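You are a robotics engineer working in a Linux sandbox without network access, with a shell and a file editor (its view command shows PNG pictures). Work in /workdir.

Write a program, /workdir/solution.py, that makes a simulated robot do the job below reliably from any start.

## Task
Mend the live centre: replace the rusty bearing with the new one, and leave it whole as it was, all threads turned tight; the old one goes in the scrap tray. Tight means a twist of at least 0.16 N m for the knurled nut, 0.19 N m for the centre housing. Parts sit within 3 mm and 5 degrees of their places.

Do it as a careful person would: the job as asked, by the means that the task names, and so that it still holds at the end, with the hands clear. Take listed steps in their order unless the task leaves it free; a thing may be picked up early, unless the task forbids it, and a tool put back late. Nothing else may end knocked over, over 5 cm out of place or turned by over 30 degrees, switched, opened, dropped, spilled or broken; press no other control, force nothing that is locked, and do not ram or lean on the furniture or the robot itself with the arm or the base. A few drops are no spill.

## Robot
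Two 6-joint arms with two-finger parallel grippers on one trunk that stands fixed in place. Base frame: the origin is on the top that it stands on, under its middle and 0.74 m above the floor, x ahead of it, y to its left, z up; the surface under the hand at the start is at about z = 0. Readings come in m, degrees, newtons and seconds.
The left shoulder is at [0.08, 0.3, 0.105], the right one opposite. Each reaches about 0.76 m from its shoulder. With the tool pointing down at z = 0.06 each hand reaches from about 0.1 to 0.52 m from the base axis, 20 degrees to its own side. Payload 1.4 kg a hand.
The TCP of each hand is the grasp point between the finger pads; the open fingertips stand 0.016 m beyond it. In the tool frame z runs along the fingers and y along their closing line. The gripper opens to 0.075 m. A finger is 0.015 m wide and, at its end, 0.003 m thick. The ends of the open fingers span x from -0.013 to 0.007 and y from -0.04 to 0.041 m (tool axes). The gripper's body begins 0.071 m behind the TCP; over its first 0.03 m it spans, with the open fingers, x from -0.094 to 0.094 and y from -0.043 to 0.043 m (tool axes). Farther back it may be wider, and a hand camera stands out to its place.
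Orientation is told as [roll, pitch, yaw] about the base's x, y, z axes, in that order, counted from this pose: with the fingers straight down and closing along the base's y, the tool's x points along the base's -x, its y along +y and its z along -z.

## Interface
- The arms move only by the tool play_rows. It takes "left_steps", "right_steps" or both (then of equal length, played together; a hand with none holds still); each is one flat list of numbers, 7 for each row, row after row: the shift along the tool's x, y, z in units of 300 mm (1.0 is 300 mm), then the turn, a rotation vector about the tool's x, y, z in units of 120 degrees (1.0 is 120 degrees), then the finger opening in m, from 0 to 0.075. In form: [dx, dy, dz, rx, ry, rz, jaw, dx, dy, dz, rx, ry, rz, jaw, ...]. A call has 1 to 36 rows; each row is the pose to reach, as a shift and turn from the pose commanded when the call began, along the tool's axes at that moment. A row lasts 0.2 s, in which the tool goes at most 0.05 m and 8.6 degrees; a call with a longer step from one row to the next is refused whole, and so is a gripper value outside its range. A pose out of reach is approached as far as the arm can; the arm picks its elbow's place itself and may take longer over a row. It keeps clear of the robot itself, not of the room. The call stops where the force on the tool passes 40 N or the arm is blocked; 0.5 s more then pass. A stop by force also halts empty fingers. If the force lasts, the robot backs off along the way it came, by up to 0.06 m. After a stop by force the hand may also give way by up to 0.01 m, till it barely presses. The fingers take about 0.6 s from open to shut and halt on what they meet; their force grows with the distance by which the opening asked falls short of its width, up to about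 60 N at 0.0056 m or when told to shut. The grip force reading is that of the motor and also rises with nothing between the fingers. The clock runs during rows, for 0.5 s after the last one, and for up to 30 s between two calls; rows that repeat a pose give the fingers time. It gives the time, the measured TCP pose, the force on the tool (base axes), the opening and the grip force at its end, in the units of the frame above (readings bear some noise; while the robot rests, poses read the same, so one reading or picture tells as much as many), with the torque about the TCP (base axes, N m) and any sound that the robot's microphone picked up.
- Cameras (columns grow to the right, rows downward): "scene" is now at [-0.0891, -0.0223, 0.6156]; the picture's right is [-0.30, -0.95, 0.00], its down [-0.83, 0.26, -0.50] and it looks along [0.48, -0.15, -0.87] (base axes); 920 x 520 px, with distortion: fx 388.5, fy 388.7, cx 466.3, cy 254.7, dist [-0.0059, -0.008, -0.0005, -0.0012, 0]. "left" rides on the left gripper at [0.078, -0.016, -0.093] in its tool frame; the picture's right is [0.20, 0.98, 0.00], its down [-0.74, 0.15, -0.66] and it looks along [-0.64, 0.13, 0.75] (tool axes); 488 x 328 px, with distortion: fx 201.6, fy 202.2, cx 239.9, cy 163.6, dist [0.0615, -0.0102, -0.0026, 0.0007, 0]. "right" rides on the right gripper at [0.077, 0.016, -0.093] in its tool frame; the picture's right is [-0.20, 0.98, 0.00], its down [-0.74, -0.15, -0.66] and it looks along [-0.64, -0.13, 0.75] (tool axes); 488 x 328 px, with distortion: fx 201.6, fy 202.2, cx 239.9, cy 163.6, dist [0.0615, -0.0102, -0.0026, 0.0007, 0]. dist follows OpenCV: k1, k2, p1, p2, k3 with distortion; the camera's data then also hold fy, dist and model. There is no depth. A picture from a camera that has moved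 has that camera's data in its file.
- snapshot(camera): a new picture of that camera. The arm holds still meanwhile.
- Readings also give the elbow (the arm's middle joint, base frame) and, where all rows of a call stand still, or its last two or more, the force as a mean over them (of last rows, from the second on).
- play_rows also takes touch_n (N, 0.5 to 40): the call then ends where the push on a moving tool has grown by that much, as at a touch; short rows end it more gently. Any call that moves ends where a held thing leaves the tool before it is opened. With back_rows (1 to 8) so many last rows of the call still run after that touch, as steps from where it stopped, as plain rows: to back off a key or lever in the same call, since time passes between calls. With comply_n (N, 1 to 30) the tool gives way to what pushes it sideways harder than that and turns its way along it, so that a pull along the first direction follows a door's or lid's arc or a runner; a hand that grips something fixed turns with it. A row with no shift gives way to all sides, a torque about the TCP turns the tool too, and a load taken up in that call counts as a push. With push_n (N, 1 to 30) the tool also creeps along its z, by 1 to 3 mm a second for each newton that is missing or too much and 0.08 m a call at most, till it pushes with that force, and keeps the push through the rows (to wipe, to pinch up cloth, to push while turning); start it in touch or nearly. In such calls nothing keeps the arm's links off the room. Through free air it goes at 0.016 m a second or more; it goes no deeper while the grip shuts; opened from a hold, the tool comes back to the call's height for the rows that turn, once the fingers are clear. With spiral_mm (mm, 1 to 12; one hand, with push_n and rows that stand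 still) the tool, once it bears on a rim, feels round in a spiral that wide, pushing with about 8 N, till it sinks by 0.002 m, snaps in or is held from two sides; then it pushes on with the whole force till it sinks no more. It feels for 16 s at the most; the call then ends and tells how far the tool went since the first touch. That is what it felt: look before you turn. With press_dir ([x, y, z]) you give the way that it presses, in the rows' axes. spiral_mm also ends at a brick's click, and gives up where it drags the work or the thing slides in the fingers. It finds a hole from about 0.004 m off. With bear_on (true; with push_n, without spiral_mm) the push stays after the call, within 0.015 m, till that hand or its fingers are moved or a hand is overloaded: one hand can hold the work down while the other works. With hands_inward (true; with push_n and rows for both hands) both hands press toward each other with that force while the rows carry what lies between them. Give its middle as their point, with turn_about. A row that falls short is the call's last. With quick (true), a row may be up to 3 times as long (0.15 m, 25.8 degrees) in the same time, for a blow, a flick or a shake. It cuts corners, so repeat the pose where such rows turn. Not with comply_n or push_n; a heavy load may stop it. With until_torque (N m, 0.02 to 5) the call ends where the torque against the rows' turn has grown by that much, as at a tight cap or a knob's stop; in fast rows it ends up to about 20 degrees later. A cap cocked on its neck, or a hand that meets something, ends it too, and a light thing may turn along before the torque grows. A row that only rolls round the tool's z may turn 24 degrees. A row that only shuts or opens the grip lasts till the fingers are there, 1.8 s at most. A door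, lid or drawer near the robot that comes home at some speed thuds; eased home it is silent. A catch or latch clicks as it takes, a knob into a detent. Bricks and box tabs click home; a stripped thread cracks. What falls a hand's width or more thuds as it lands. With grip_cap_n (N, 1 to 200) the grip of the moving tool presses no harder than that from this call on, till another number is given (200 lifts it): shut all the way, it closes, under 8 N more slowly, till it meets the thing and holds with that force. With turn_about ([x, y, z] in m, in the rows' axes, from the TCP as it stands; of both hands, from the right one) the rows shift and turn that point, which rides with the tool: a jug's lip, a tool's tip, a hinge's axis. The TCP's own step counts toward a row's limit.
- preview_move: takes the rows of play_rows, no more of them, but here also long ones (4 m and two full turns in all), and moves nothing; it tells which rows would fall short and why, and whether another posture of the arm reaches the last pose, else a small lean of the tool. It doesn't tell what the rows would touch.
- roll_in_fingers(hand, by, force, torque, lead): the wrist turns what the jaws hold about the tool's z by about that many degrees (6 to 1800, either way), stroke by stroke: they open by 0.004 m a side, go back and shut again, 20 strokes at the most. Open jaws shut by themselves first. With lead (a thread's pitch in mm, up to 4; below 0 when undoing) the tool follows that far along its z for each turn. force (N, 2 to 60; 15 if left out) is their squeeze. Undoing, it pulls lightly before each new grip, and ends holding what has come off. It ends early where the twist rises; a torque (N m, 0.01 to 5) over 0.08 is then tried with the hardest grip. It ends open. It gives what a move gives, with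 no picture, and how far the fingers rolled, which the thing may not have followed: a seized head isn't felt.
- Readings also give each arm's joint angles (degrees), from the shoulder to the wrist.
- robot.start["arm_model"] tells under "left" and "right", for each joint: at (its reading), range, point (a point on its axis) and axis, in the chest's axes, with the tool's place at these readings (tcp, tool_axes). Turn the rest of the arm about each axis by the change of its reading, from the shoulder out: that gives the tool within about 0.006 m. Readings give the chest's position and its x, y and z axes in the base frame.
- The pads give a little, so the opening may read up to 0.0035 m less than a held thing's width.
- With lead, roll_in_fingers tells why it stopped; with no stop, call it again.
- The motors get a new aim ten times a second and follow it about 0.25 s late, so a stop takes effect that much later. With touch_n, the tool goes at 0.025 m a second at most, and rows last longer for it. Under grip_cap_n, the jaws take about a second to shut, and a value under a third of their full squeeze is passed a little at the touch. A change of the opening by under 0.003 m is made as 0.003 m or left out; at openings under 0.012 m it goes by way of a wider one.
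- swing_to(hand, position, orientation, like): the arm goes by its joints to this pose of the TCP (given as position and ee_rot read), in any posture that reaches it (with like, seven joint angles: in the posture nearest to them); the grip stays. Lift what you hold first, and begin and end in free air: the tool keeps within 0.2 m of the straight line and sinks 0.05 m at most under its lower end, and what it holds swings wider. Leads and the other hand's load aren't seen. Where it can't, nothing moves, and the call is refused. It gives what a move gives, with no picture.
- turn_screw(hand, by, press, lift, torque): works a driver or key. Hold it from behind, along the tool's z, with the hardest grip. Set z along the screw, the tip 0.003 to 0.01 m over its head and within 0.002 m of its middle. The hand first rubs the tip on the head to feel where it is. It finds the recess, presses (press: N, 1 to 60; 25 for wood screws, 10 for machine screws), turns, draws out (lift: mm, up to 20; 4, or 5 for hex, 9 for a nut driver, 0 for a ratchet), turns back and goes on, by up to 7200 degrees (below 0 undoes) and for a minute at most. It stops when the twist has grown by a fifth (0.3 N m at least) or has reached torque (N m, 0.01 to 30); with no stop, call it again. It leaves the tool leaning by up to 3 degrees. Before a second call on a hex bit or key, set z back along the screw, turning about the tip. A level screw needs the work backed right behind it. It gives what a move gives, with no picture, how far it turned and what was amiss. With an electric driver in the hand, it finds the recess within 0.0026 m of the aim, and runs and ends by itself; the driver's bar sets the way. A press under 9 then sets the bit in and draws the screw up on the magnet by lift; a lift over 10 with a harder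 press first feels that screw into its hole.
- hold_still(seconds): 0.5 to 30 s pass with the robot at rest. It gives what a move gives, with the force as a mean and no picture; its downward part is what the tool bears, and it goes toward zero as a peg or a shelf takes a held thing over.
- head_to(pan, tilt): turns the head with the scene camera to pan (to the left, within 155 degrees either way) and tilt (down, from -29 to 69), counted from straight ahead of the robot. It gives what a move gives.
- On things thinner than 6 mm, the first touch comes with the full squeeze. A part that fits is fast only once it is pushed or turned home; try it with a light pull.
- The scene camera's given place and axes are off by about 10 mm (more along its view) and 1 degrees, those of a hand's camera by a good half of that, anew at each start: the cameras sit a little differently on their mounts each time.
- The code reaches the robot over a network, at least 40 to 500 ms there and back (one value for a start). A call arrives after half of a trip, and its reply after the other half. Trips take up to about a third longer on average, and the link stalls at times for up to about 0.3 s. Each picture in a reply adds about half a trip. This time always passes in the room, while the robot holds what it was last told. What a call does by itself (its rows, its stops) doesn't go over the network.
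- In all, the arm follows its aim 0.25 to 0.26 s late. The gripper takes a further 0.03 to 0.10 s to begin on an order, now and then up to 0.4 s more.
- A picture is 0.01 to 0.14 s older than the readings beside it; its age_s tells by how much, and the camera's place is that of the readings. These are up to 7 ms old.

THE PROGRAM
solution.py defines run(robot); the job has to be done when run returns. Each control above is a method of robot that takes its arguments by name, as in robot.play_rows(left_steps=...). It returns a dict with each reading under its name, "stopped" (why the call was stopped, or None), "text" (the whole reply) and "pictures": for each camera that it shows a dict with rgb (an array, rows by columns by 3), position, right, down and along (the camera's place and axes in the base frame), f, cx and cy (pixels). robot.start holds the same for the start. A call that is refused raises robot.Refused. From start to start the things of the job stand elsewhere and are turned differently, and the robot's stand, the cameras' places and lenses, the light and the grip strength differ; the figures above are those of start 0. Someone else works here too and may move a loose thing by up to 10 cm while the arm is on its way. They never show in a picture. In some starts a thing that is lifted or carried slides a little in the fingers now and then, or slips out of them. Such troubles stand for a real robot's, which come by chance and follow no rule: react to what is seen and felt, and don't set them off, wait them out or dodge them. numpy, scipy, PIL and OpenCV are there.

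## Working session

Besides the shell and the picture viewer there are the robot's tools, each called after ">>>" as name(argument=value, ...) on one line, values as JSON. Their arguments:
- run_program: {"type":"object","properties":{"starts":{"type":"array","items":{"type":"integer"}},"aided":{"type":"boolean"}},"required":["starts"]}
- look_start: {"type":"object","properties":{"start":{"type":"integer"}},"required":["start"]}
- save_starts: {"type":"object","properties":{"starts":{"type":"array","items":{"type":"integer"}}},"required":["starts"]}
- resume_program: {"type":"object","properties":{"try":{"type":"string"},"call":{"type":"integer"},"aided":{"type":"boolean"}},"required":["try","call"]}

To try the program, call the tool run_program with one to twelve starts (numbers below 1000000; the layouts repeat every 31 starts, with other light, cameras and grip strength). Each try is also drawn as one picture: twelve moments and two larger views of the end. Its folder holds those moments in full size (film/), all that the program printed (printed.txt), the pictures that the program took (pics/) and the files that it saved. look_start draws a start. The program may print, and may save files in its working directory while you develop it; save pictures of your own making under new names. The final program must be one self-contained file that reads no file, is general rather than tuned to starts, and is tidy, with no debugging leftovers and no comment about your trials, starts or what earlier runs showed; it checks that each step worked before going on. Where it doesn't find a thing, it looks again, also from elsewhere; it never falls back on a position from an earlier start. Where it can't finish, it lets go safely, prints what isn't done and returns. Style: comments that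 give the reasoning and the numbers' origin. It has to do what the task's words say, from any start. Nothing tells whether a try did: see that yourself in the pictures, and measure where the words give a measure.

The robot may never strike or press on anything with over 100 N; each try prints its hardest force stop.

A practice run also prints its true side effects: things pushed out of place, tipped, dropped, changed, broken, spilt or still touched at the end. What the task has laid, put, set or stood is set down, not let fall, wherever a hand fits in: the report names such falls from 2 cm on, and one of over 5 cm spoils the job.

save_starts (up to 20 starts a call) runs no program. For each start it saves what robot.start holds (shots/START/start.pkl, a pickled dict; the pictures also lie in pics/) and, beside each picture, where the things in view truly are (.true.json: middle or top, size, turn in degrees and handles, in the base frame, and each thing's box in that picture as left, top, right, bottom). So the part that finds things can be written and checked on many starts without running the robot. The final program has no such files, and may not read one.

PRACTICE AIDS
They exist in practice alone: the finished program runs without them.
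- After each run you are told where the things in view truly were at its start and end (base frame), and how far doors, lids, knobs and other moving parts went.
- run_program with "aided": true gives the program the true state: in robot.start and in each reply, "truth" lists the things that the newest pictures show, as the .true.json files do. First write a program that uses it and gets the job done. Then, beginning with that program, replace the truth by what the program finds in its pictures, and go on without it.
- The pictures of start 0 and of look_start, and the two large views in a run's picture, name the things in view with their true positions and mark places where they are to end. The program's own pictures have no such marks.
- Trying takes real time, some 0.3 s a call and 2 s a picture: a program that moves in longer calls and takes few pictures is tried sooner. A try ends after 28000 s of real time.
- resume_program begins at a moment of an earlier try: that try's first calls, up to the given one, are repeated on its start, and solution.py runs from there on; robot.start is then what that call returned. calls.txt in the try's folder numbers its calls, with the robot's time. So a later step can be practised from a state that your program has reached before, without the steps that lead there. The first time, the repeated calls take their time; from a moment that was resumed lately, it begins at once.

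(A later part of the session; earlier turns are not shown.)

```bash
cd /workdir; sed -n 253,410p runs/029_start14/out.txt | cut -c1-260
```

```text
=== knurled nut: park
  stance yaw_rel 0 tilt 0 room 80
    #108 t=182.6 play_ l n=11 p=[188.0, 77.8, 157.3] e=[-0.5, -2.1, -62.0] F=[-0.9, 3.7, -0.7] Tz=0.02 o=0.0504 g=0.1 
  swing (np.int64(245), np.int64(-120), np.int64(125), 0)
    #109 t=183.9 play_ l n=4 p=[188.4, 78.4, 129.9] e=[-0.2, -1.7, -62.4] F=[2.0, -2.0, 0.5] Tz=0.05 o=0.0504 g=0.0 
    #110 snapshot left
  fixture [1.00: o1.00 c1.00 t0.82]  [-0.13  0.57  0.48  1.12  0.24 -3.74  9.67  7.12  1.5  -0.22 -0.69] shift [-0.2   0.03 -0.34 -0.06  0.14]
  mounted knurled nut [0.82: o0.82 c0.95 t0.94] [0.1922, 0.0889, 0.1144, 0.0] off [ 1.45 -0.95 -0.63] tint [-1.14 -0.36 -0.08]
  swing (np.int64(245), np.int64(-120), np.int64(125), 0)
    #111 t=186.6 play_ l n=9 p=[185.7, 75.8, 132.6] e=[1.4, 0.0, 178.7] F=[-0.6, -2.2, 0.9] Tz=0.05 o=0.0473 g=0.1 
  wound off [-0.71  1.01 -0.59]
    #112 t=188.0 play_ l n=3 p=[186.0, 74.8, 132.8] e=[1.7, 0.1, 178.4] F=[0.1, -1.4, 1.9] Tz=0.02 o=0.0288 g=51.8 
    #113 t=191.0 play_ l n=12 p=[185.0, 81.4, 133.5] e=[-1.9, 0.0, 61.2] F=[1.1, -1.9, 0.0] Tz=-0.02 o=0.0288 g=51.8 
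  stroke turned 0.67 by 243 
    #114 t=194.6 play_ l n=14 p=[185.7, 75.9, 134.0] e=[1.5, 0.0, 178.8] F=[0.7, -2.0, 1.2] Tz=0.03 o=0.0479 g=0.1 
  wound off [-0.65  1.2  -0.08]
    #115 t=196.0 play_ l n=3 p=[185.7, 74.8, 134.1] e=[1.8, 0.0, 178.4] F=[-0.7, -2.1, 3.1] Tz=0.03 o=0.0288 g=51.5 
    #116 t=198.9 play_ l n=12 p=[184.9, 81.5, 134.6] e=[-1.9, -0.1, 61.2] F=[1.2, -1.2, 1.0] Tz=-0.02 o=0.0288 g=51.6 
        T knurled nut [0.19, 0.09, 0.123] tilt 0 z [0.117, 0.129]
  stroke turned 1.33 by 243 
    #117 t=202.5 play_ l n=14 p=[185.9, 76.4, 135.2] e=[1.1, 0.1, 178.8] F=[0.8, -2.6, 0.8] Tz=0.04 o=0.0479 g=0.0 
  wound off [-1.47  1.25 -0.28]
    #118 t=203.8 play_ l n=3 p=[185.2, 74.8, 135.0] e=[1.8, 0.1, 178.2] F=[-0.4, -3.2, 1.8] Tz=0.02 o=0.0286 g=51.6 
    #119 t=206.8 play_ l n=12 p=[185.4, 82.0, 135.7] e=[-1.8, -0.4, 61.4] F=[2.1, -0.1, 0.1] Tz=-0.04 o=0.0286 g=51.7 
  stroke turned 2.00 by 243 
    #120 t=210.4 play_ l n=14 p=[185.8, 76.4, 136.4] e=[1.1, 0.2, 178.7] F=[0.2, -2.5, 0.3] Tz=0.02 o=0.0476 g=0.1 
  wound off [-1.42  1.3   0.19]
    #121 t=212.2 play_ l n=3 p=[185.5, 74.8, 136.4] e=[1.8, 0.2, 178.2] F=[0.0, -1.5, 1.6] Tz=0.01 o=0.0283 g=51.8 
    #122 t=215.2 play_ l n=12 p=[185.2, 81.7, 137.4] e=[-1.8, -0.2, 61.3] F=[0.5, -0.5, 0.0] Tz=-0.04 o=0.0283 g=52.1 
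        T knurled nut [0.19, 0.09, 0.125] tilt 0 z [0.119, 0.131]
  stroke turned 2.67 by 243 
    #123 t=218.8 play_ l n=14 p=[186.0, 76.5, 137.5] e=[1.2, 0.2, 178.7] F=[-0.7, -3.2, 1.2] Tz=0.02 o=0.0473 g=0.0 
  wound off [-1.25  1.39  0.14]
    #124 t=220.2 play_ l n=3 p=[185.9, 74.9, 137.3] e=[1.7, 0.1, 178.2] F=[0.1, -2.8, 1.6] Tz=0.01 o=0.028 g=52.0 
    #125 t=223.1 play_ l n=12 p=[185.2, 81.4, 137.8] e=[-1.9, 0.0, 61.1] F=[0.7, -1.3, 0.8] Tz=-0.08 o=0.028 g=52.3 
  stroke turned 3.33 by 243 
    #126 t=226.9 play_ l n=15 p=[184.7, 76.2, 138.2] e=[1.3, -0.1, 178.8] F=[0.3, -1.8, 1.5] Tz=0.0 o=0.047 g=0.1 
  wound off [-1.74  1.31 -0.17]
    #127 t=228.3 play_ l n=3 p=[184.7, 74.8, 137.4] e=[1.8, -0.1, 178.2] F=[0.2, -2.4, 1.7] Tz=0.02 o=0.0283 g=51.9 
    #128 t=231.2 play_ l n=12 p=[185.4, 82.3, 138.1] e=[-1.9, -0.5, 61.2] F=[2.2, 0.3, 1.5] Tz=-0.06 o=0.0283 g=51.8 
        T knurled nut [0.19, 0.09, 0.127] tilt 0 z [0.121, 0.133]
  stroke turned 4.00 by 243 
    #129 t=234.8 play_ l n=14 p=[185.3, 76.2, 138.4] e=[1.3, 0.3, 178.7] F=[0.0, -2.7, 0.7] Tz=0.04 o=0.0473 g=0.1 
  wound off [-1.91  1.1  -1.17]
    #130 t=236.1 play_ l n=3 p=[185.1, 74.6, 138.2] e=[1.7, 0.2, 178.2] F=[0.2, -2.7, 1.6] Tz=0.03 o=0.0286 g=52.2 
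    #131 t=239.1 play_ l n=12 p=[185.2, 82.3, 139.0] e=[-1.8, -0.4, 61.2] F=[1.2, -0.9, 0.8] Tz=-0.04 o=0.0286 g=52.4 
  stroke turned 4.67 by 243 
    #132 t=242.7 play_ l n=14 p=[184.7, 76.1, 140.7] e=[1.3, 0.3, 178.5] F=[-0.1, -2.9, 0.3] Tz=0.04 o=0.0476 g=0.0 
  wound off [-2.45  0.96  0.28]
    #133 t=244.5 play_ l n=3 p=[184.3, 75.0, 140.7] e=[2.2, 0.2, 177.9] F=[-0.3, -3.8, 1.6] Tz=0.08 o=0.0286 g=51.5 
    #134 t=247.5 play_ l n=12 p=[185.5, 82.4, 141.2] e=[-1.8, -0.4, 61.3] F=[1.3, 0.6, 1.0] Tz=-0.05 o=0.0286 g=52.1 
        T knurled nut [0.19, 0.09, 0.129] tilt 0 z [0.123, 0.135]
  stroke turned 5.33 by 243 
    #135 t=251.1 play_ l n=14 p=[185.3, 76.4, 140.7] e=[1.3, 0.4, 178.8] F=[-0.5, -3.5, 1.3] Tz=0.04 o=0.0476 g=0.0 
  wound off [-2.01  1.26 -0.69]
    #136 t=252.4 play_ l n=3 p=[184.8, 74.7, 140.8] e=[1.9, 0.3, 178.4] F=[0.5, -3.2, 1.7] Tz=0.02 o=0.0288 g=52.2 
    #137 t=255.4 play_ l n=12 p=[185.6, 81.7, 141.2] e=[-1.8, -0.3, 61.4] F=[1.9, -2.3, 0.7] Tz=0.02 o=0.0288 g=52.4 
  stroke turned 6.00 by 243 
    #138 t=259.0 play_ l n=14 p=[185.8, 75.7, 141.7] e=[1.2, 0.4, 178.8] F=[-0.1, -2.9, 1.8] Tz=0.03 o=0.0479 g=0.1 
  wound off [-1.61  0.47 -0.87]
    #139 t=260.4 play_ l n=3 p=[185.3, 74.6, 141.7] e=[1.7, 0.4, 178.3] F=[0.0, -1.5, 3.1] Tz=-0.03 o=0.0288 g=51.7 
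    #140 t=263.3 play_ l n=12 p=[181.6, 83.2, 142.8] e=[-1.2, 0.5, 61.2] F=[1.7, -0.6, 2.3] Tz=-0.03 o=0.0288 g=52.3 
        T knurled nut [0.186, 0.092, 0.131] tilt 1 z [0.125, 0.137]
  stroke turned 6.67 by 243 
    #141 t=264.7 play_ l n=3 p=[182.1, 83.2, 142.2] e=[-1.2, 0.4, 62.5] F=[1.6, -2.1, 2.1] Tz=0.01 o=0.0498 g=0.1 
        T knurled nut [-0.104, 0.173, -0.056] tilt 95 z [-0.078, -0.034]
    #142 t=267.6 play_ l n=12 p=[184.6, 83.1, 142.8] e=[-0.4, -1.7, -58.7] F=[-1.0, 2.2, -0.6] Tz=0.04 o=0.0498 g=0.0 ['heard: thud, thud']
        T knurled nut [-1.067, 0.815, -0.725] tilt 90 z [-0.746, -0.704]
    #143 t=268.8 play_ l n=3 p=[187.2, 79.5, 144.2] e=[-0.3, -1.8, -62.2] F=[-0.9, 2.2, -1.9] Tz=0.03 o=0.0498 g=0.0 
        T knurled nut [-1.433, 0.978, -0.725] tilt 90 z [-0.746, -0.704]
    #144 snapshot left
        T knurled nut [-1.45, 0.986, -0.725] tilt 90 z [-0.744, -0.706]
  fixture [1.00: o1.00 c1.00 t0.81]  [-0.12  0.58  0.46  1.14  0.2  -3.79  9.65  7.23  1.3  -0.21 -0.69] shift [ 0.12  0.13 -0.18  0.06 -0.01]
  mounted knurled nut [0.17: o0.39 c0.66 t0.09] [0.1881, 0.0907, 0.1101, 0.0] off [ -2.59   0.85 -14.02] tint [-0.54 -0.41  0.29]
    #145 t=270.2 play_ l n=3 p=[189.5, 81.0, 142.7] e=[-0.3, -1.8, -62.1] F=[-0.4, -0.5, 1.2] Tz=0.05 o=0.0498 g=0.0 
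        T knurled nut [-1.79, 1.136, -0.725] tilt 90 z [-0.742, -0.708]
    #146 t=272.7 play_ l n=3 p=[189.1, 80.9, 142.7] e=[-0.5, -1.8, -62.2] F=[-0.6, -0.9, 4.2] Tz=0.06 o=0.0 g=0.0 
        T knurled nut [-2.276, 1.351, -0.725] tilt 90 z [-0.746, -0.704]
    #147 t=274.5 play_ l n=3 p=[188.4, 80.0, 142.6] e=[0.0, -1.8, -62.1] F=[1.4, 0.2, 1.8] Tz=-0.01 o=0.0504 g=0.0 
        T knurled nut [-2.464, 1.435, -0.725] tilt 90 z [-0.742, -0.708]
    #148 t=275.5 play_ l n=2 p=[187.9, 78.5, 140.4] e=[-0.4, -1.6, -61.9] F=[0.6, 0.6, 0.5] Tz=-0.04 o=0.0504 g=0.1 
        T knurled nut [-2.516, 1.458, -0.725] tilt 90 z [-0.746, -0.704]
    #149 snapshot left
        T knurled nut [-2.519, 1.459, -0.725] tilt 90 z [-0.746, -0.704]
  fixture [1.00: o1.00 c1.00 t0.81]  [-0.13  0.56  0.44  1.15  0.22 -3.84  9.58  7.32  1.22 -0.2  -0.69] shift [-0.18 -0.03  0.05  0.04  0.02]
  mounted knurled nut [0.24: o0.24 c0.59 t0.31] [0.1851, 0.091, 0.1153, 0.0] off [-5.66  1.11 -8.82] tint [-0.17 -0.3   0.02]
    #150 t=278.2 play_ l n=3 p=[188.8, 79.2, 140.3] e=[0.2, -1.5, -61.5] F=[2.2, 1.0, 4.6] Tz=0.05 o=0.0115 g=34.7 
        T knurled nut [-2.533, 1.465, -0.725] tilt 90 z [-0.745, -0.705]
    #151 t=279.6 play_ l n=3 p=[190.6, 80.7, 140.2] e=[-0.3, -1.5, -61.3] F=[-1.0, -2.0, 1.8] Tz=0.02 o=0.0504 g=0.1 
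    #152 t=280.5 play_ l n=2 p=[188.5, 78.2, 137.0] e=[-0.4, -1.7, -62.1] F=[0.8, -0.3, 1.6] Tz=0.05 o=0.0504 g=0.0 
    #153 snapshot left
  fixture [1.00: o1.00 c1.00 t0.80]  [-0.13  0.56  0.45  1.17  0.21 -3.72  9.57  7.43  1.15 -0.2  -0.69] shift [ 0.01  0.29 -0.14 -0.12 -0.04]
  mounted knurled nut [0.25: o0.45 c0.64 t0.13] [0.1884, 0.0904, 0.1093, -0.0] off [ -2.37   0.49 -14.84] tint [-0.58 -0.4   0.25]
    #154 t=283.3 play_ l n=3 p=[189.7, 79.0, 136.8] e=[0.9, -1.6, -61.7] F=[1.0, 0.9, 4.6] Tz=0.04 o=0.0115 g=33.7 
    #155 t=284.7 play_ l n=3 p=[190.0, 79.4, 136.5] e=[-0.4, -1.7, -61.7] F=[-0.2, -0.4, 1.2] Tz=0.03 o=0.0504 g=0.1 
    #156 t=285.7 play_ l n=2 p=[189.4, 79.2, 136.0] e=[-0.5, -1.6, -61.1] F=[0.9, -0.9, 1.7] Tz=-0.04 o=0.0504 g=0.0 
    #157 snapshot left
  fixture [1.00: o1.00 c1.00 t0.81]  [-0.12  0.53  0.41  1.16  0.21 -3.9   9.54  7.45  1.13 -0.2  -0.69] shift [-0.02 -0.2   0.23  0.19  0.08]
  mounted knurled nut [0.18: o0.55 c0.65 t0.09] [0.1884, 0.0907, 0.1091, 0.0] off [ -2.31   0.8  -15.1 ] tint [-0.57 -0.41  0.3 ]
    #158 t=288.9 play_ l n=3 p=[189.9, 78.7, 135.8] e=[0.7, -1.7, -61.4] F=[2.4, 0.3, 4.7] Tz=-0.01 o=0.0115 g=31.0 
    #159 t=290.5 play_ l n=3 p=[190.8, 79.0, 134.9] e=[-0.3, -1.8, -61.5] F=[-0.7, -0.2, 1.2] Tz=0.05 o=0.0504 g=0.1 
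    #160 t=291.5 play_ l n=2 p=[188.3, 78.0, 134.0] e=[-0.3, -1.6, -62.3] F=[0.3, -0.2, 1.0] Tz=0.05 o=0.0504 g=0.0 
    #161 snapshot left
  fixture [1.00: o1.00 c1.00 t0.81]  [-0.15  0.55  0.43  1.17  0.24 -3.75  9.5   7.49  1.11 -0.19 -0.69] shift [-0.17  0.08 -0.16 -0.17 -0.05]
  mounted knurled nut [0.17: o0.17 c0.42 t0.39] [0.1936, 0.0917, 0.1244, 0.0] off [2.89 1.82 0.25] tint [-0.   -0.01  0.  ]
    #162 t=294.4 play_ l n=3 p=[189.4, 78.8, 134.0] e=[0.1, -1.5, -62.5] F=[2.1, 1.7, 3.4] Tz=0.13 o=0.0115 g=34.7 
    #163 t=296.0 play_ l n=3 p=[190.3, 79.9, 133.9] e=[0.0, -1.5, -62.3] F=[0.1, -0.7, 1.8] Tz=0.04 o=0.0504 g=0.0 
    #164 t=297.0 play_ l n=2 p=[189.0, 79.7, 132.3] e=[-0.4, -1.5, -61.4] F=[0.8, -2.2, 1.9] Tz=-0.01 o=0.0504 g=0.2 
    #165 snapshot left
  fixture [1.00: o1.00 c1.00 t0.81]  [-0.12  0.55  0.43  1.12  0.25 -3.87  9.48  7.54  1.09 -0.19 -0.69] shift [ 0.06 -0.14 -0.03  0.14  0.05]
  mounted knurled nut [0.29: o0.36 c0.65 t0.15] [0.1884, 0.0901, 0.1091, -0.0] off [ -2.39   0.23 -15.07] tint [-0.59 -0.38  0.23]
    #166 t=300.9 play_ l n=3 p=[189.4, 79.7, 132.6] e=[0.7, -1.6, -61.6] F=[3.4, -0.8, 2.3] Tz=-0.04 o=0.0115 g=31.1 
    #167 t=302.3 play_ l n=3 p=[190.0, 80.4, 132.7] e=[-0.2, -1.6, -61.4] F=[0.6, -2.3, 1.5] Tz=0.03 o=0.0496 g=0.1 
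    #168 t=303.2 play_ l n=2 p=[188.5, 79.3, 130.4] e=[-0.4, -1.6, -62.3] F=[1.6, -1.4, 1.4] Tz=0.02 o=0.0496 g=0.2 
    #169 snapshot left
  fixture [1.00: o1.00 c1.00 t0.81]  [-0.16  0.52  0.39  1.21  0.24 -3.71  9.44  7.51  1.13 -0.19 -0.69] shift [-0.17  0.15  0.34 -0.2  -0.02]
  mounted knurled nut [0.24: o0.24 c0.46 t0.42] [0.1938, 0.0919, 0.1236, 0.0] off [ 3.08  1.99 -0.58] tint [-0.01 -0.01  0.  ]
    #170 t=305.4 play_ l n=3 p=[189.1, 79.6, 129.4] e=[0.2, -1.7, -62.0] F=[2.2, -1.8, 2.9] Tz=-0.02 o=0.0269 g=30.6 
    #171 t=307.2 play_ l n=6 p=[188.6, 80.8, 141.2] e=[-0.7, -1.2, -46.3] F=[-0.6, 0.4, -1.9] Tz=-0.04 o=0.0269 g=30.9 
        T green seal [0.189, 0.089, 0.121] tilt 0 z [0.117, 0.125]
    #172 t=307.9 play_ l n=1 p=[189.3, 80.2, 146.3] e=[-0.7, -1.4, -46.6] F=[-2.7, 2.0, -1.8] Tz=0.03 o=0.0269 g=31.0 
        T green seal [0.19, 0.088, 0.127] tilt 0 z [0.123, 0.131]
=== knurled nut: park
  stance yaw_rel 5 tilt -0 room 37
    #173 t=310.4 play_ l n=7 p=[191.0, -39.1, 71.0] e=[-0.3, -2.1, -66.4] F=[1.7, -0.9, 1.9] Tz=-0.06 o=0.0269 g=30.9 
        T green seal [0.193, -0.028, 0.051] tilt 0 z [0.047, 0.055]
    #174 snapshot left
        T black distance ring [0.19, 0.09, 0.093] tilt 0 z [0.089, 0.097]
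  held knurled nut [0.42: o0.42 c0.59 t0.23] [-0.0074, -0.0007, -0.0031, 0.0005, 0.0026, -0.0] tint [ 0.01 -0.01 -0.  ]
  held knurled nut [0.23: o0.67 c0.96 t0.11] [-0.0014, -0.0004, -0.0189, -0.0002, 0.3423, 0.0] tint [-0.92 -0.28  0.27]
  grasp [-0.25 -0.47 24.92] level at 19.6
  held est-true mm [ 2727.03 -1494.51   777.04] tilt est 19.1 true 90
  bare 163 [0, 0, 0, 0, 0, 0]
    #175 t=312.0 play_ l n=4 p=[192.1, -43.3, 46.3] e=[-0.3, -2.2, -66.2] F=[0.3, -0.5, 1.6] Tz=-0.06 o=0.0269 g=30.8 
        T green seal [0.195, -0.032, 0.027] tilt 0 z [0.023, 0.031]
    #176 t=313.6 play_ l n=5 p=[192.0, -43.5, 26.7] e=[-0.3, -2.1, -66.7] F=[-0.1, -1.1, 1.0] Tz=0.01 o=0.0269 g=30.7 
        T green seal [0.195, -0.032, 0.007] tilt 0 z [0.003, 0.011]
    #177 t=314.6 play_ l n=2 p=[194.2, -41.9, 23.4] e=[-0.3, -2.1, -66.5] F=[-1.8, 0.6, 4.5] Tz=0.03 o=0.0269 g=31.0 
        T green seal [0.195, -0.031, 0.004] tilt 0 z [0.0, 0.008]
  touch: over -5.6 depth 9 side [-1.24  0.44]
    #178 t=316.0 play_ l n=3 p=[194.5, -42.3, 23.6] e=[-0.2, -2.2, -66.5] F=[-0.5, -0.3, 0.4] Tz=0.02 o=0.0437 g=0.0 
    #179 t=317.1 play_ l n=3 p=[195.0, -41.1, 56.6] e=[-0.2, -1.8, -66.4] F=[-1.7, 0.1, -3.0] Tz=0.03 o=0.0437 g=0.0 
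  stance yaw_rel 0 tilt 0 room 30
    #180 t=318.5 play_ l n=4 p=[190.1, -42.9, 41.9] e=[-0.4, -2.2, -71.6] F=[1.0, -0.1, 1.4] Tz=0.04 o=0.0479 g=0.1 
    #181 snapshot left
  loose knurled nut [0.01: o0.64 c0.99 t0.00] [0.1961, -0.0331, -0.0053, -0.0] off [ 2.29 -3.35  0.29] tint [-0.48 -0.46  0.44]
PRINT Looking for the knurled nut.
    #182 snapshot left
  spy knurled nut [0.39: o0.39 c0.39 t0.88] [0.0786, -0.2174, 0.0003, 0.0] tint [-0.54 -0.27 -0.07]
    #183 t=322.1 play_ l n=12 p=[263.2, 239.6, 421.0] e=[7.2, -67.4, -22.1] F=[0.2, -0.2, -2.6] Tz=-0.04 o=0.0417 g=0.2 
    #184 t=323.2 head_ r n=0 p=[273.4, -295.4, 420.9] e=[-1.7, -68.0, 2.9] F=[-0.1, 0.3, 0.9] Tz=0.0 o=0.04 g=0.1 
    #185 snapshot scene
  feet [1.00: o1.00 c0.99 t1.00] [-0.0009, 0.004, 0.0061, -0.0046, 0.0005, -0.0063]
  spy knurled nut [0.42: o0.42 c0.43 t0.96] [0.1593, 0.0415, 0.0, -0.0] tint [-0.57 -0.38 -0.08]
  stance yaw_rel 15 tilt 0 room 65
    #186 t=326.4 play_ l n=10 p=[195.3, -78.9, 156.4] e=[-4.3, -20.3, -57.2] F=[1.5, -3.7, 1.3] Tz=-0.02 o=0.0417 g=0.1 
    #187 snapshot left
  spy knurled nut [0.33: o0.33 c0.45 t0.92] [0.0803, -0.2176, 0.0002, 0.0] tint [-0.6  -0.27 -0.07]
```

```bash
cd /workdir; for s in 9 5 25 22 12; do echo "== $s"; grep -n "PRINT\|CYCLE\|===" runs/029_start$s/out.txt | cut -c1-110 | head -42; done
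```

```text
== 9
25:--- CYCLE centre housing 0
26:=== centre housing: park
79:=== centre housing: park
229:=== centre housing: park
242:=== centre housing: park
262:--- CYCLE knurled nut 0
271:=== knurled nut: park
349:=== knurled nut: park
== 5
25:--- CYCLE centre housing 0
26:=== centre housing: park
104:=== centre housing: park
231:=== centre housing: park
242:=== centre housing: park
261:--- CYCLE knurled nut 0
272:=== knurled nut: park
348:=== knurled nut: park
467:--- CYCLE knurled nut 1
471:=== knurled nut: park
511:=== knurled nut: park
624:=== knurled nut: park
664:=== knurled nut: park
680:--- CYCLE green seal 0
684:=== green seal: park
696:=== green seal: park
778:--- CYCLE green seal 1
782:=== green seal: park
794:=== green seal: park
893:=== knurled nut: mount
904:=== knurled nut: mount
927:=== knurled nut: mount
1001:PRINT The knurled nut is tight.
1005:=== centre housing: mount
1023:=== centre housing: mount
1081:=== centre housing: mount
1141:PRINT Centre housing: it turns without getting tight; trying again.
1142:=== centre housing: mount
1225:=== centre housing: mount
1257:=== centre housing: mount
1314:PRINT Centre housing: it turns without getting tight; trying again.
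1315:=== centre housing: mount
1327:=== centre housing: mount
1346:PRINT Centre housing: the centre housing slipped out; trying again.
1347:=== centre housing: mount
1433:=== centre housing: mount
1472:=== centre housing: mount
1536:PRINT Centre housing: it turns without getting tight; trying again.
1537:=== centre housing: mount
1622:=== centre housing: mount
1660:=== centre housing: mount
1722:PRINT Centre housing: it turns without getting tight; trying again.
== 25
25:--- CYCLE centre housing 0
26:=== centre housing: park
80:=== centre housing: park
96:PRINT Centre housing: it came down on something; trying again.
97:=== centre housing: park
226:=== centre housing: park
238:=== centre housing: park
254:PRINT Centre housing: it came down on something; trying again.
255:=== centre housing: park
279:--- CYCLE knurled nut 0
289:=== knurled nut: park
364:=== knurled nut: park
469:--- CYCLE knurled nut 1
473:=== knurled nut: park
512:=== knurled nut: park
629:=== knurled nut: park
668:=== knurled nut: park
684:--- CYCLE green seal 0
689:=== green seal: park
701:=== green seal: park
792:--- CYCLE green seal 1
796:=== green seal: park
808:=== green seal: park
905:=== knurled nut: mount
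916:=== knurled nut: mount
948:PRINT The knurled nut did not go on; trying again.
982:PRINT The knurled nut did not go on; trying again.
1004:=== knurled nut: mount
1073:PRINT The knurled nut is tight.
1077:=== centre housing: mount
1082:PRINT Looking for the centre housing.
1112:=== centre housing: mount
1162:PRINT Centre housing: the centre housing slipped out; trying again.
1163:=== centre housing: mount
1171:PRINT Centre housing: the hand has no room there; trying again.
1172:=== centre housing: mount
1179:PRINT Centre housing: the hand has no room there; trying again.
1180:=== centre housing: mount
1187:PRINT Centre housing: the hand has no room there; trying again.
1188:=== centre housing: mount
1195:PRINT Centre housing: the hand has no room there; trying again.
1196:=== centre housing: mount
== 22
25:--- CYCLE centre housing 0
26:=== centre housing: park
102:=== centre housing: park
235:=== centre housing: park
246:=== centre housing: park
264:--- CYCLE knurled nut 0
274:=== knurled nut: park
350:=== knurled nut: park
400:PRINT The knurled nut did not go on; trying again.
431:PRINT The knurled nut did not go on; trying again.
457:PRINT The knurled nut did not go on; trying again.
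483:PRINT The knurled nut did not go on; trying again.
509:PRINT The knurled nut did not go on; trying again.
538:PRINT The knurled nut did not go on; trying again.
567:PRINT The knurled nut did not go on; trying again.
593:PRINT The knurled nut did not go on; trying again.
626:PRINT The knurled nut did not go on; trying again.
655:PRINT The knurled nut did not go on; trying again.
674:--- CYCLE knurled nut 1
679:=== knurled nut: park
690:=== knurled nut: park
746:PRINT The knurled nut did not go on; trying again.
773:PRINT The knurled nut did not go on; trying again.
801:PRINT The knurled nut did not go on; trying again.
827:PRINT The knurled nut did not go on; trying again.
854:PRINT The knurled nut did not go on; trying again.
881:PRINT The knurled nut did not go on; trying again.
911:PRINT The knurled nut did not go on; trying again.
940:PRINT The knurled nut did not go on; trying again.
968:PRINT The knurled nut did not go on; trying again.
994:PRINT The knurled nut did not go on; trying again.
1017:=== knurled nut: park
1029:=== knurled nut: park
1046:--- CYCLE green seal 0
1051:=== green seal: park
1063:=== green seal: park
1120:PRINT The green seal did not go on; trying again.
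1209:--- CYCLE green seal 1
1213:=== green seal: park
1225:=== green seal: park
1276:PRINT The green seal did not go on; trying again.
1353:PRINT The green seal did not go on; trying again.
== 12
25:--- CYCLE centre housing 0
26:=== centre housing: park
97:=== centre housing: park
238:=== centre housing: park
249:=== centre housing: park
268:--- CYCLE knurled nut 0
279:=== knurled nut: park
355:=== knurled nut: park
474:--- CYCLE knurled nut 1
478:=== knurled nut: park
518:=== knurled nut: park
635:=== knurled nut: park
675:=== knurled nut: park
691:--- CYCLE green seal 0
695:=== green seal: park
719:=== green seal: park
810:--- CYCLE green seal 1
814:=== green seal: park
826:=== green seal: park
925:=== knurled nut: mount
931:PRINT Looking for the knurled nut.
947:=== knurled nut: mount
970:=== knurled nut: mount
1039:PRINT The knurled nut is tight.
1043:=== centre housing: mount
1061:=== centre housing: mount
1107:PRINT The centre housing did not go on; trying again.
1154:=== centre housing: mount
1219:PRINT The centre housing is tight.
```

```bash
cd /workdir; sed -n 1023,1146p runs/029_start5/out.txt | cut -c1-250
```

```text
=== centre housing: mount
  stance yaw_rel 0 tilt 35 room 13
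    #472 t=849.7 play_ r n=14 p=[258.9, -230.5, 299.0] e=[-1.5, -38.9, 20.1] F=[0.8, -1.4, -4.1] Tz=0.04 o=0.0224 g=52.0 
        T centre housing [0.254, -0.233, 0.256] tilt 3 z [0.176, 0.335]
    #473 t=851.5 play_ r n=5 p=[187.3, -215.3, 261.1] e=[-1.6, -39.2, 36.9] F=[0.4, 1.1, -3.3] Tz=-0.05 o=0.0224 g=52.1 
        T centre housing [0.183, -0.219, 0.218] tilt 4 z [0.138, 0.297]
    #474 t=852.8 play_ r n=3 p=[193.3, -205.0, 248.5] e=[-1.1, -37.1, 37.6] F=[0.8, -0.9, -4.4] Tz=0.05 o=0.0224 g=51.5 
        T centre housing [0.188, -0.21, 0.205] tilt 2 z [0.127, 0.284]
    #475 snapshot right
  held centre housing [0.90: o0.90 c0.84 t0.80] [0.0013, 0.0002, 0.0014, -0.0042, -0.0248, -0.0] tint [-1.26 -0.11 -0.04]
  grasp [69.8   0.18 95.9 ] level at 33.8
  held est-true mm [1.88 1.06 3.67] tilt est 2.9 true 2
  stance yaw_rel 0 tilt 34 room 13
    #476 t=854.5 play_ r n=3 p=[195.4, -203.6, 257.5] e=[-1.1, -37.5, 37.5] F=[-0.4, -1.2, -9.1] Tz=0.01 o=0.0224 g=52.3 
        T centre housing [0.19, -0.208, 0.214] tilt 2 z [0.136, 0.293]
    #477 snapshot right
  held centre housing [0.86: o0.86 c0.86 t0.81] [0.0012, 0.0001, 0.0015, -0.0047, -0.025, -0.0] tint [-1.25 -0.12 -0.04]
  grasp [69.83  0.13 95.76] level at 33.7
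  held est-true mm [2.07 0.37 3.21] tilt est 3.4 true 2
  stance yaw_rel 0 tilt 34 room 13
    #478 t=856.2 play_ r n=3 p=[185.0, -211.3, 252.7] e=[-1.2, -37.9, 37.6] F=[0.8, -0.2, -2.9] Tz=0.06 o=0.0224 g=51.8 
        T centre housing [0.18, -0.216, 0.21] tilt 3 z [0.131, 0.289]
    #479 snapshot right
  held centre housing [0.88: o0.88 c0.83 t0.81] [0.0012, 0.0002, 0.0015, -0.0046, -0.0256, -0.0] tint [-1.26 -0.11 -0.04]
  grasp [69.78  0.15 95.78] level at 33.7
  held est-true mm [2.29 1.36 2.9 ] tilt est 3.7 true 3
  plumb miss [2.69 0.6 ] over 7.0
    #480 t=858.5 play_ r n=5 p=[187.4, -206.2, 254.8] e=[-0.3, -39.2, 38.1] F=[0.0, 2.0, -4.6] Tz=-0.01 o=0.0224 g=51.8 
        T centre housing [0.183, -0.209, 0.212] tilt 4 z [0.132, 0.291]
  plumb miss [-0.72 -7.01] over 9.3
    #481 t=860.2 play_ r n=5 p=[185.9, -209.3, 252.9] e=[-0.9, -38.3, 38.6] F=[-0.5, 0.4, -5.3] Tz=0.01 o=0.0224 g=51.9 
        T centre housing [0.181, -0.213, 0.21] tilt 3 z [0.13, 0.289]
  plumb miss [ 1.92 -2.03] over 7.4
    #482 t=862.0 play_ r n=5 p=[187.5, -210.0, 253.3] e=[-1.3, -38.5, 39.2] F=[-0.1, 0.4, -4.1] Tz=0.01 o=0.0224 g=52.1 
        T centre housing [0.183, -0.213, 0.21] tilt 3 z [0.131, 0.29]
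  plumb miss [-0.67 -1.21] over 7.9
    #483 t=863.7 play_ r n=5 p=[187.4, -211.6, 252.8] e=[-1.4, -38.3, 39.4] F=[0.2, 1.0, -4.5] Tz=-0.02 o=0.0224 g=51.9 
        T centre housing [0.183, -0.215, 0.21] tilt 3 z [0.13, 0.289]
  plumb miss [-0.37  0.81] over 7.2
    #484 t=865.4 play_ r n=5 p=[186.9, -212.0, 252.4] e=[-1.2, -38.2, 39.6] F=[-0.7, 0.6, -5.6] Tz=0.02 o=0.0224 g=51.7 
  plumb miss [0.56 1.15] over 6.9
  held est-true mm [ 2.34 -0.58  3.78] tilt est 4.0 true 3
    #485 t=867.1 play_ r n=5 p=[203.7, -203.0, 231.4] e=[-0.9, -29.9, 39.6] F=[0.1, -0.5, -5.6] Tz=0.03 o=0.0224 g=52.2 
        T centre housing [0.195, -0.21, 0.19] tilt 5 z [0.109, 0.27]
  dipped to [  0.99  -3.09 -13.13]
    #486 t=868.8 play_ r n=5 p=[191.2, -206.8, 216.1] e=[-1.1, -35.9, 37.5] F=[1.5, -1.0, -3.7] Tz=0.05 o=0.0224 g=52.0 
        T centre housing [0.186, -0.212, 0.173] tilt 1 z [0.095, 0.252]
  stage 0.097 residual [-3.94 -1.96 -0.03]
    #487 t=870.6 play_ r n=5 p=[197.9, -201.5, 188.1] e=[-1.2, -33.0, 37.6] F=[0.1, -1.4, -5.1] Tz=0.08 o=0.0224 g=51.7 
        T centre housing [0.191, -0.208, 0.146] tilt 2 z [0.067, 0.225]
  stage 0.077 residual [ 2.48  2.92 -8.1 ]
    #488 t=872.1 play_ r n=4 p=[192.6, -206.2, 174.9] e=[-1.4, -35.8, 37.5] F=[0.0, -0.1, -3.6] Tz=0.01 o=0.0224 g=52.3 
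        T centre housing [0.187, -0.211, 0.132] tilt 1 z [0.054, 0.211]
  stage 0.057 residual [-2.56 -1.84 -1.37]
    #489 t=873.6 play_ r n=4 p=[196.0, -204.9, 169.3] e=[-1.6, -35.0, 37.5] F=[-6.2, -4.7, 10.5] Tz=0.04 o=0.0223 g=51.5 
        T centre housing [0.19, -0.21, 0.129] tilt 0 z [0.051, 0.207]
  touch: over -0.3 depth 5 side [ 0.92 -0.34]
    #490 t=875.1 play_ r n=3 p=[197.4, -209.8, 156.7] e=[-1.6, -32.5, 38.5] F=[-0.4, 0.3, 1.1] Tz=-0.04 o=0.0573 g=0.1 
=== centre housing: mount
  swing (np.int64(109), np.int64(-60), np.int64(65), 8)
    #491 t=876.9 play_ r n=5 p=[190.7, -208.6, 161.4] e=[-1.0, -7.5, 37.3] F=[-1.3, -1.4, -2.1] Tz=0.03 o=0.0573 g=0.1 
    #492 snapshot right
  fixture [1.00: o1.00 c0.98 t0.89]  [ 0.06  0.53 -0.04  0.64 -0.51  1.36  3.83 -5.11  1.3  -0.05 -0.7 ] shift [-0.9  -1.52 -0.23 -0.04 -0.33]
  mounted centre housing [0.58: o0.58 c0.82 t0.81] [0.1923, -0.2098, 0.0455, 0.0] off [ 1.82  0.49 -5.45] tint [-1.16 -0.05 -0.02]
  swing (np.int64(119), np.int64(-65), np.int64(70), 8)
    #493 t=879.6 play_ r n=7 p=[185.5, -214.6, 158.6] e=[-0.5, -7.0, 107.7] F=[0.9, -0.3, 2.9] Tz=-0.06 o=0.0402 g=0.1 
  wound off [ -6.43 -10.78   0.23]
    #494 t=881.0 play_ r n=3 p=[194.3, -208.9, 158.0] e=[-0.3, -7.7, 105.8] F=[-0.9, -1.4, -0.4] Tz=0.06 o=0.0405 g=0.1 
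    #495 t=882.3 play_ r n=3 p=[191.4, -203.5, 163.5] e=[-2.7, -9.5, 107.5] F=[0.3, -1.0, -1.1] Tz=0.05 o=0.0403 g=0.0 
    #496 t=884.1 play_ r n=3 p=[197.4, -206.8, 158.8] e=[-2.1, -8.0, 105.4] F=[2.9, 1.7, 13.1] Tz=-0.06 o=0.0424 g=4.4 
    #497 t=885.6 play_ r n=3 p=[192.6, -209.3, 158.9] e=[0.5, -8.1, 106.0] F=[-5.2, -0.6, -0.6] Tz=-0.18 o=0.0232 g=51.9 
    #498 t=887.9 play_ r n=8 p=[188.5, -208.5, 158.2] e=[1.2, -8.2, -27.2] F=[1.4, 4.4, 3.2] Tz=0.1 o=0.0232 g=52.3 
  stroke turned -0.36 by 132 
    #499 t=891.1 play_ r n=10 p=[185.9, -213.2, 157.7] e=[-0.7, -7.4, 107.6] F=[2.2, 0.1, 2.8] Tz=-0.05 o=0.04 g=0.0 
  wound off [-5.76 -9.07 -0.52]
    #500 t=892.4 play_ r n=3 p=[191.8, -204.2, 157.6] e=[0.1, -7.9, 106.7] F=[-0.7, -2.1, -1.3] Tz=0.01 o=0.0402 g=0.0 
    #501 t=893.9 play_ r n=3 p=[190.8, -204.8, 158.4] e=[-1.6, -8.4, 107.0] F=[3.6, 2.3, 6.2] Tz=-0.08 o=0.023 g=52.6 
    #502 t=896.2 play_ r n=8 p=[191.5, -210.0, 157.9] e=[1.1, -9.2, -27.8] F=[1.4, 4.4, 2.4] Tz=0.05 o=0.023 g=52.4 
  stroke turned -0.72 by 133 
    #503 t=897.7 play_ r n=10 p=[192.0, -209.4, 158.1] e=[1.3, -9.1, -29.2] F=[0.8, 1.6, 1.2] Tz=0.02 o=0.0399 g=0.1 ["right hand out of reach, approached as far as the arm can: row 1 (row 1: the arm can't take that pose from this posture; short by 0
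  wound off [ 1.26 -2.85  0.02]
    #504 t=898.7 swing r n=0 p=[192.0, -209.2, 158.1] e=[1.3, -9.1, -29.1] F=[0.1, 0.5, -1.1] Tz=0.02 o=0.0399 g=0.0 
    #505 t=900.2 play_ r n=3 p=[191.5, -208.6, 157.9] e=[0.2, -8.7, -30.2] F=[-1.5, -3.8, -0.2] Tz=0.1 o=0.0228 g=52.6 
    #506 t=903.7 play_ r n=12 p=[191.2, -209.9, 158.1] e=[1.1, -9.1, -29.8] F=[2.8, 0.4, 3.0] Tz=0.07 o=0.023 g=51.7 
  stroke turned -1.09 by 135 
    #507 t=906.6 play_ r n=10 p=[185.9, -210.7, 157.5] e=[-0.5, -7.8, 105.5] F=[1.5, 1.4, 3.4] Tz=-0.01 o=0.0399 g=0.1 
  wound off [-5.67 -6.06 -0.87]
    #508 t=907.9 play_ r n=3 p=[193.3, -206.4, 157.1] e=[-0.4, -8.4, 105.3] F=[-2.3, -1.2, -1.3] Tz=0.01 o=0.04 g=0.9 
    #509 t=909.5 play_ r n=3 p=[191.1, -206.9, 158.1] e=[-1.7, -8.9, 104.7] F=[4.2, 1.5, 5.8] Tz=0.13 o=0.0232 g=52.4 
    #510 t=911.6 play_ r n=7 p=[189.6, -209.0, 157.5] e=[1.1, -8.8, -29.5] F=[1.4, 2.9, 1.1] Tz=0.06 o=0.0232 g=52.2 
        T centre housing [0.19, -0.21, 0.127] tilt 0 z [0.049, 0.205]
  stroke turned -1.45 by 135 
    #511 t=914.5 play_ r n=10 p=[187.1, -208.3, 157.0] e=[-0.9, -8.3, 105.8] F=[2.1, 0.9, 2.0] Tz=-0.02 o=0.0402 g=0.1 
  wound off [-4.36 -3.62 -1.54]
    #512 t=915.8 play_ r n=3 p=[190.6, -208.1, 157.4] e=[0.4, -7.8, 105.5] F=[-1.9, -1.2, -2.5] Tz=-0.01 o=0.0402 g=0.1 
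    #513 t=917.3 play_ r n=3 p=[191.4, -207.5, 157.4] e=[-2.1, -8.5, 105.2] F=[5.9, 1.6, 7.4] Tz=0.03 o=0.0231 g=51.7 
    #514 t=919.5 play_ r n=7 p=[189.2, -208.7, 156.8] e=[0.8, -8.8, -30.2] F=[0.5, 3.3, 1.5] Tz=0.06 o=0.023 g=52.6 
  stroke turned -1.82 by 135 
    #515 t=923.0 play_ r n=10 p=[187.6, -207.7, 157.2] e=[-0.9, -8.5, 106.0] F=[0.6, 0.7, 1.2] Tz=-0.06 o=0.0399 g=0.1 
  wound off [-3.89 -3.2  -1.26]
    #516 t=924.3 play_ r n=3 p=[191.9, -206.2, 158.2] e=[-0.2, -8.3, 105.8] F=[-1.8, 0.6, -2.0] Tz=-0.05 o=0.0399 g=0.1 
    #517 t=925.8 play_ r n=3 p=[191.1, -205.7, 158.5] e=[-1.6, -8.7, 105.1] F=[4.7, 0.8, 5.8] Tz=0.1 o=0.0228 g=52.5 
    #518 t=928.0 play_ r n=7 p=[190.4, -209.2, 157.9] e=[1.1, -9.1, -30.0] F=[1.5, 3.1, 3.1] Tz=0.08 o=0.023 g=52.1 
  stroke turned -2.19 by 135 
    #519 t=931.5 play_ r n=10 p=[187.6, -208.1, 157.4] e=[-1.0, -8.4, 105.8] F=[0.9, -0.5, 1.3] Tz=-0.07 o=0.0398 g=0.0 
  wound off [-3.95 -3.55 -1.03]
    #520 t=932.9 play_ r n=3 p=[191.1, -206.3, 157.6] e=[-0.1, -8.1, 105.7] F=[-1.6, -0.4, -2.2] Tz=-0.02 o=0.0398 g=0.1 
    #521 t=934.4 play_ r n=3 p=[190.7, -205.8, 157.8] e=[-2.1, -8.9, 105.4] F=[6.8, 1.7, 6.2] Tz=0.06 o=0.023 g=52.0 
    #522 t=936.6 play_ r n=7 p=[190.5, -209.5, 157.5] e=[1.0, -9.0, -30.2] F=[1.7, 3.1, 2.8] Tz=0.05 o=0.023 g=51.7 
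        T centre housing [0.19, -0.21, 0.125] tilt 0 z [0.047, 0.203]
  stroke turned -2.56 by 135 
    #523 t=938.1 play_ r n=3 p=[190.0, -207.2, 157.3] e=[0.3, -8.6, -31.1] F=[-0.6, -1.3, -1.8] Tz=0.04 o=0.0498 g=0.0 
  swing (np.int64(119), np.int64(-65), np.int64(70), 8)
    #524 t=940.4 play_ r n=8 p=[195.3, -203.0, 162.4] e=[-0.2, -9.5, 35.6] F=[-1.2, -1.4, -2.0] Tz=-0.07 o=0.0498 g=0.0 
    #525 snapshot right
  fixture [1.00: o1.00 c1.00 t0.89]  [ 0.1   0.52 -0.1   0.61 -0.61  1.1   3.87 -5.06  1.09 -0.06 -0.7 ] shift [0.17 0.41 0.06 0.31 0.1 ]
  mounted centre housing [0.77: o0.77 c0.78 t0.77] [0.1897, -0.2111, 0.0485, -0.0] off [-0.84 -0.82 -2.44] tint [-1.11 -0.05 -0.02]
  swing (np.int64(114), np.int64(-65), np.int64(65), 8)
PRINT Centre housing: it turns without getting tight; trying again.
=== centre housing: mount
    #526 t=942.4 play_ r n=3 p=[195.4, -202.9, 162.5] e=[-0.2, -9.5, 35.9] F=[-1.4, -1.2, 0.0] Tz=-0.04 o=0.0547 g=0.0 
    #527 t=944.3 play_ r n=6 p=[193.6, -208.4, 244.1] e=[-0.1, -25.3, 35.1] F=[-0.6, 0.1, -1.5] Tz=-0.05 o=0.0547 g=0.1 
  stance yaw_rel 25 tilt 35 room 32
    #528 t=946.4 play_ r n=5 p=[190.3, -208.1, 227.9] e=[-4.1, -22.4, 61.3] F=[0.3, -0.6, 1.1] Tz=-0.04 o=0.0598 g=0.0 
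```

```bash
cd /workdir; sed -n 1154,1222p runs/029_start12/out.txt | cut -c1-250
```

```text
=== centre housing: mount
  swing (np.int64(119), np.int64(-70), np.int64(65), 8)
    #523 t=881.8 play_ r n=5 p=[196.3, -166.3, 160.5] e=[-2.5, -5.1, 45.6] F=[-1.3, -1.2, -2.2] Tz=-0.01 o=0.0574 g=0.0 
    #524 snapshot right
  fixture [1.00: o1.00 c0.98 t0.86]  [-0.11  0.6  -0.31 -1.95 -2.76 -1.95 -7.22 -7.15  1.38 -0.13 -0.63] shift [-1.16 -0.73 -0.37  0.07 -0.34]
  mounted centre housing [0.81: o0.81 c0.76 t0.78] [0.1897, -0.1616, 0.0516, -0.0] off [-0.9  -1.37  0.66] tint [-1.14 -0.06 -0.03]
  swing (np.int64(124), np.int64(-70), np.int64(70), 8)
    #525 t=884.4 play_ r n=7 p=[195.6, -168.4, 165.4] e=[0.4, -5.3, 116.1] F=[1.2, 2.1, 1.5] Tz=-0.05 o=0.0403 g=0.0 
  wound off [-1.57 -1.29  1.28]
    #526 t=885.8 play_ r n=3 p=[196.0, -168.9, 165.2] e=[1.0, -5.8, 116.4] F=[-3.5, -1.0, 0.4] Tz=-0.02 o=0.0228 g=52.2 
    #527 t=888.4 play_ r n=8 p=[197.3, -167.9, 163.0] e=[-2.0, -9.2, -22.9] F=[1.1, 2.0, 0.7] Tz=0.08 o=0.0228 g=52.4 
  stroke turned 2.93 by 138 
    #528 t=891.5 play_ r n=11 p=[196.4, -169.8, 165.1] e=[0.3, -5.4, 115.8] F=[1.1, 2.3, 1.9] Tz=-0.06 o=0.0399 g=0.1 
  wound off [-0.29 -3.34  1.6 ]
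    #529 t=892.9 play_ r n=3 p=[197.2, -170.6, 165.0] e=[1.1, -6.2, 116.1] F=[-3.4, -0.5, -0.1] Tz=-0.02 o=0.0228 g=51.9 
    #530 t=895.5 play_ r n=8 p=[195.8, -167.2, 163.0] e=[-2.0, -9.2, -23.9] F=[-0.1, 2.3, 1.7] Tz=0.1 o=0.0228 g=52.3 
        T centre housing [0.19, -0.16, 0.127] tilt 0 z [0.049, 0.205]
  stroke turned 2.55 by 139 
    #531 t=898.4 play_ r n=10 p=[195.1, -169.9, 164.5] e=[0.6, -5.5, 116.1] F=[0.9, 1.6, 0.4] Tz=-0.04 o=0.0399 g=0.0 
  wound off [-1.6  -3.39  1.39]
    #532 t=899.7 play_ r n=3 p=[198.6, -165.0, 159.1] e=[1.8, -5.0, 116.0] F=[-0.4, -2.0, -1.7] Tz=0.02 o=0.0399 g=0.1 
    #533 t=900.9 play_ r n=3 p=[195.1, -169.3, 166.8] e=[0.1, -5.9, 115.6] F=[1.0, -0.5, -1.8] Tz=0.06 o=0.0399 g=0.1 
    #534 t=902.2 play_ r n=3 p=[199.5, -165.2, 161.7] e=[0.8, -5.0, 115.4] F=[-1.5, -1.1, -0.8] Tz=0.02 o=0.0399 g=0.0 
    #535 t=903.6 play_ r n=3 p=[195.1, -167.4, 161.7] e=[2.1, -5.0, 115.2] F=[-1.3, -3.5, 0.5] Tz=0.01 o=0.0228 g=52.4 
    #536 t=906.3 play_ r n=8 p=[197.7, -168.5, 159.2] e=[-2.4, -9.2, -24.3] F=[0.5, 0.6, -0.8] Tz=0.07 o=0.0228 g=52.0 
  stroke turned 2.17 by 139 
    #537 t=909.3 play_ r n=11 p=[195.3, -170.1, 162.5] e=[0.8, -5.2, 115.8] F=[1.2, 0.8, 1.4] Tz=-0.04 o=0.0399 g=0.1 
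  wound off [-1.31 -3.61 -0.01]
    #538 t=910.8 play_ r n=3 p=[197.1, -170.9, 162.3] e=[1.2, -5.5, 115.9] F=[-3.3, -0.7, -0.7] Tz=-0.01 o=0.0228 g=52.2 
    #539 t=913.4 play_ r n=8 p=[195.6, -167.0, 160.4] e=[-2.0, -8.8, -24.4] F=[1.3, 0.9, 1.2] Tz=0.1 o=0.0228 g=52.0 
  stroke turned 1.79 by 139 
    #540 t=916.5 play_ r n=11 p=[196.3, -168.3, 162.6] e=[0.6, -5.2, 115.6] F=[0.3, 1.8, 1.7] Tz=-0.06 o=0.0395 g=0.1 
  wound off [-0.58 -1.61  0.74]
    #541 t=918.0 play_ r n=3 p=[196.9, -170.0, 162.4] e=[1.5, -5.6, 115.8] F=[-4.5, -1.2, 1.0] Tz=-0.07 o=0.0228 g=51.8 
    #542 t=920.6 play_ r n=8 p=[196.6, -167.2, 160.0] e=[-2.1, -9.3, -24.4] F=[1.4, 3.1, 2.2] Tz=0.09 o=0.0228 g=52.3 
  stroke turned 1.41 by 139 
    #543 t=923.7 play_ r n=11 p=[196.6, -168.7, 161.6] e=[0.7, -5.3, 115.7] F=[2.0, 0.5, 1.8] Tz=-0.05 o=0.0399 g=0.1 
  wound off [-0.12 -2.1   0.35]
    #544 t=925.1 play_ r n=3 p=[197.1, -169.4, 161.5] e=[1.8, -5.9, 115.9] F=[-5.0, -1.3, 0.1] Tz=0.0 o=0.0228 g=52.2 
    #545 t=927.8 play_ r n=8 p=[196.8, -167.4, 159.4] e=[-2.2, -9.2, -23.7] F=[0.6, 2.4, 1.7] Tz=0.08 o=0.0228 g=52.8 
        T centre housing [0.19, -0.16, 0.125] tilt 0 z [0.047, 0.203]
  stroke turned 1.04 by 139 
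    #546 t=930.8 play_ r n=11 p=[196.1, -169.0, 161.5] e=[0.7, -5.3, 115.7] F=[1.9, 1.2, 1.2] Tz=-0.06 o=0.0399 g=0.0 
  wound off [-0.69 -2.57  0.6 ]
    #547 t=932.2 play_ r n=3 p=[197.0, -170.4, 161.6] e=[1.6, -5.8, 115.7] F=[-4.6, 0.6, 0.3] Tz=-0.04 o=0.0224 g=52.4 
    #548 t=934.5 play_ r n=8 p=[196.1, -167.3, 159.4] e=[-2.0, -8.8, -23.3] F=[1.0, 2.7, 1.4] Tz=0.05 o=0.0228 g=51.8 
  stroke turned 0.66 by 138 
    #549 t=937.5 play_ r n=11 p=[195.9, -168.0, 160.5] e=[0.7, -5.3, 115.6] F=[1.4, 1.5, 1.5] Tz=-0.03 o=0.0395 g=0.1 
  wound off [-1.14 -1.21  0.28]
    #550 t=939.0 play_ r n=3 p=[196.4, -168.5, 160.4] e=[1.6, -5.7, 115.8] F=[-5.2, -1.7, 0.6] Tz=0.02 o=0.0224 g=51.7 
    #551 t=941.0 play_ r n=8 p=[196.0, -165.9, 159.1] e=[-1.3, -7.4, 16.2] F=[-2.1, 2.5, 0.4] Tz=-0.39 o=0.0228 g=52.1 ['stopped in row 7 (right hand): the torque grew by the amount asked; the commanded pose is now the measured one']
  stroke turned 0.39 by 99 stopped in row 7 (right hand): the torque grew by the amount asked; the commanded pose is now the measured one
    #552 t=943.0 play_ r n=6 p=[198.2, -165.8, 158.6] e=[-1.0, -4.3, 70.1] F=[-0.6, -0.6, -1.3] Tz=-0.09 o=0.0399 g=0.1 
  wound off [ 1.94 -0.54 -1.01]
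    #553 t=944.5 play_ r n=3 p=[197.2, -166.0, 158.0] e=[0.4, -3.7, 72.3] F=[-6.9, 0.5, -0.1] Tz=-0.35 o=0.0232 g=51.2 
    #554 t=945.9 play_ r n=15 p=[196.0, -166.6, 158.0] e=[-0.6, -5.3, 63.6] F=[0.0, 0.2, -0.5] Tz=-0.2 o=0.0228 g=51.8 ['stopped in row 4 (right hand): the torque grew by the amount asked; the commanded pose is now the measured one']
  stroke turned 0.39 by 1 stopped in row 4 (right hand): the torque grew by the amount asked; the commanded pose is now the measured one
    #555 t=947.4 play_ r n=3 p=[195.5, -167.8, 158.1] e=[-1.7, -6.0, 64.1] F=[1.7, 1.3, 2.1] Tz=0.01 o=0.0498 g=0.1 
  swing (np.int64(124), np.int64(-70), np.int64(70), 8)
    #556 t=948.8 play_ r n=4 p=[201.6, -166.3, 157.6] e=[-2.3, -6.1, 45.4] F=[-1.6, -0.9, -1.4] Tz=0.04 o=0.0498 g=0.0 
    #557 snapshot right
  fixture [1.00: o1.00 c1.00 t0.90]  [-0.12  0.6  -0.32 -2.04 -2.65 -2.1  -7.17 -7.06  1.27 -0.12 -0.62] shift [ 0.68  0.04 -0.1   0.12  0.09]
  mounted centre housing [0.76: o0.76 c0.75 t0.81] [0.1898, -0.1614, 0.0471, -0.0] off [-0.79 -1.21  0.48] tint [-1.1  -0.06 -0.02]
  swing (np.int64(119), np.int64(-70), np.int64(65), 8)
    #558 t=950.8 play_ r n=5 p=[196.0, -166.3, 236.2] e=[-1.2, -20.2, 46.5] F=[1.0, 0.1, -1.5] Tz=0.05 o=0.0498 g=0.1 
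PRINT The centre housing is tight.
END sim 950.8 calls 558 real 1128 cpu 22
```

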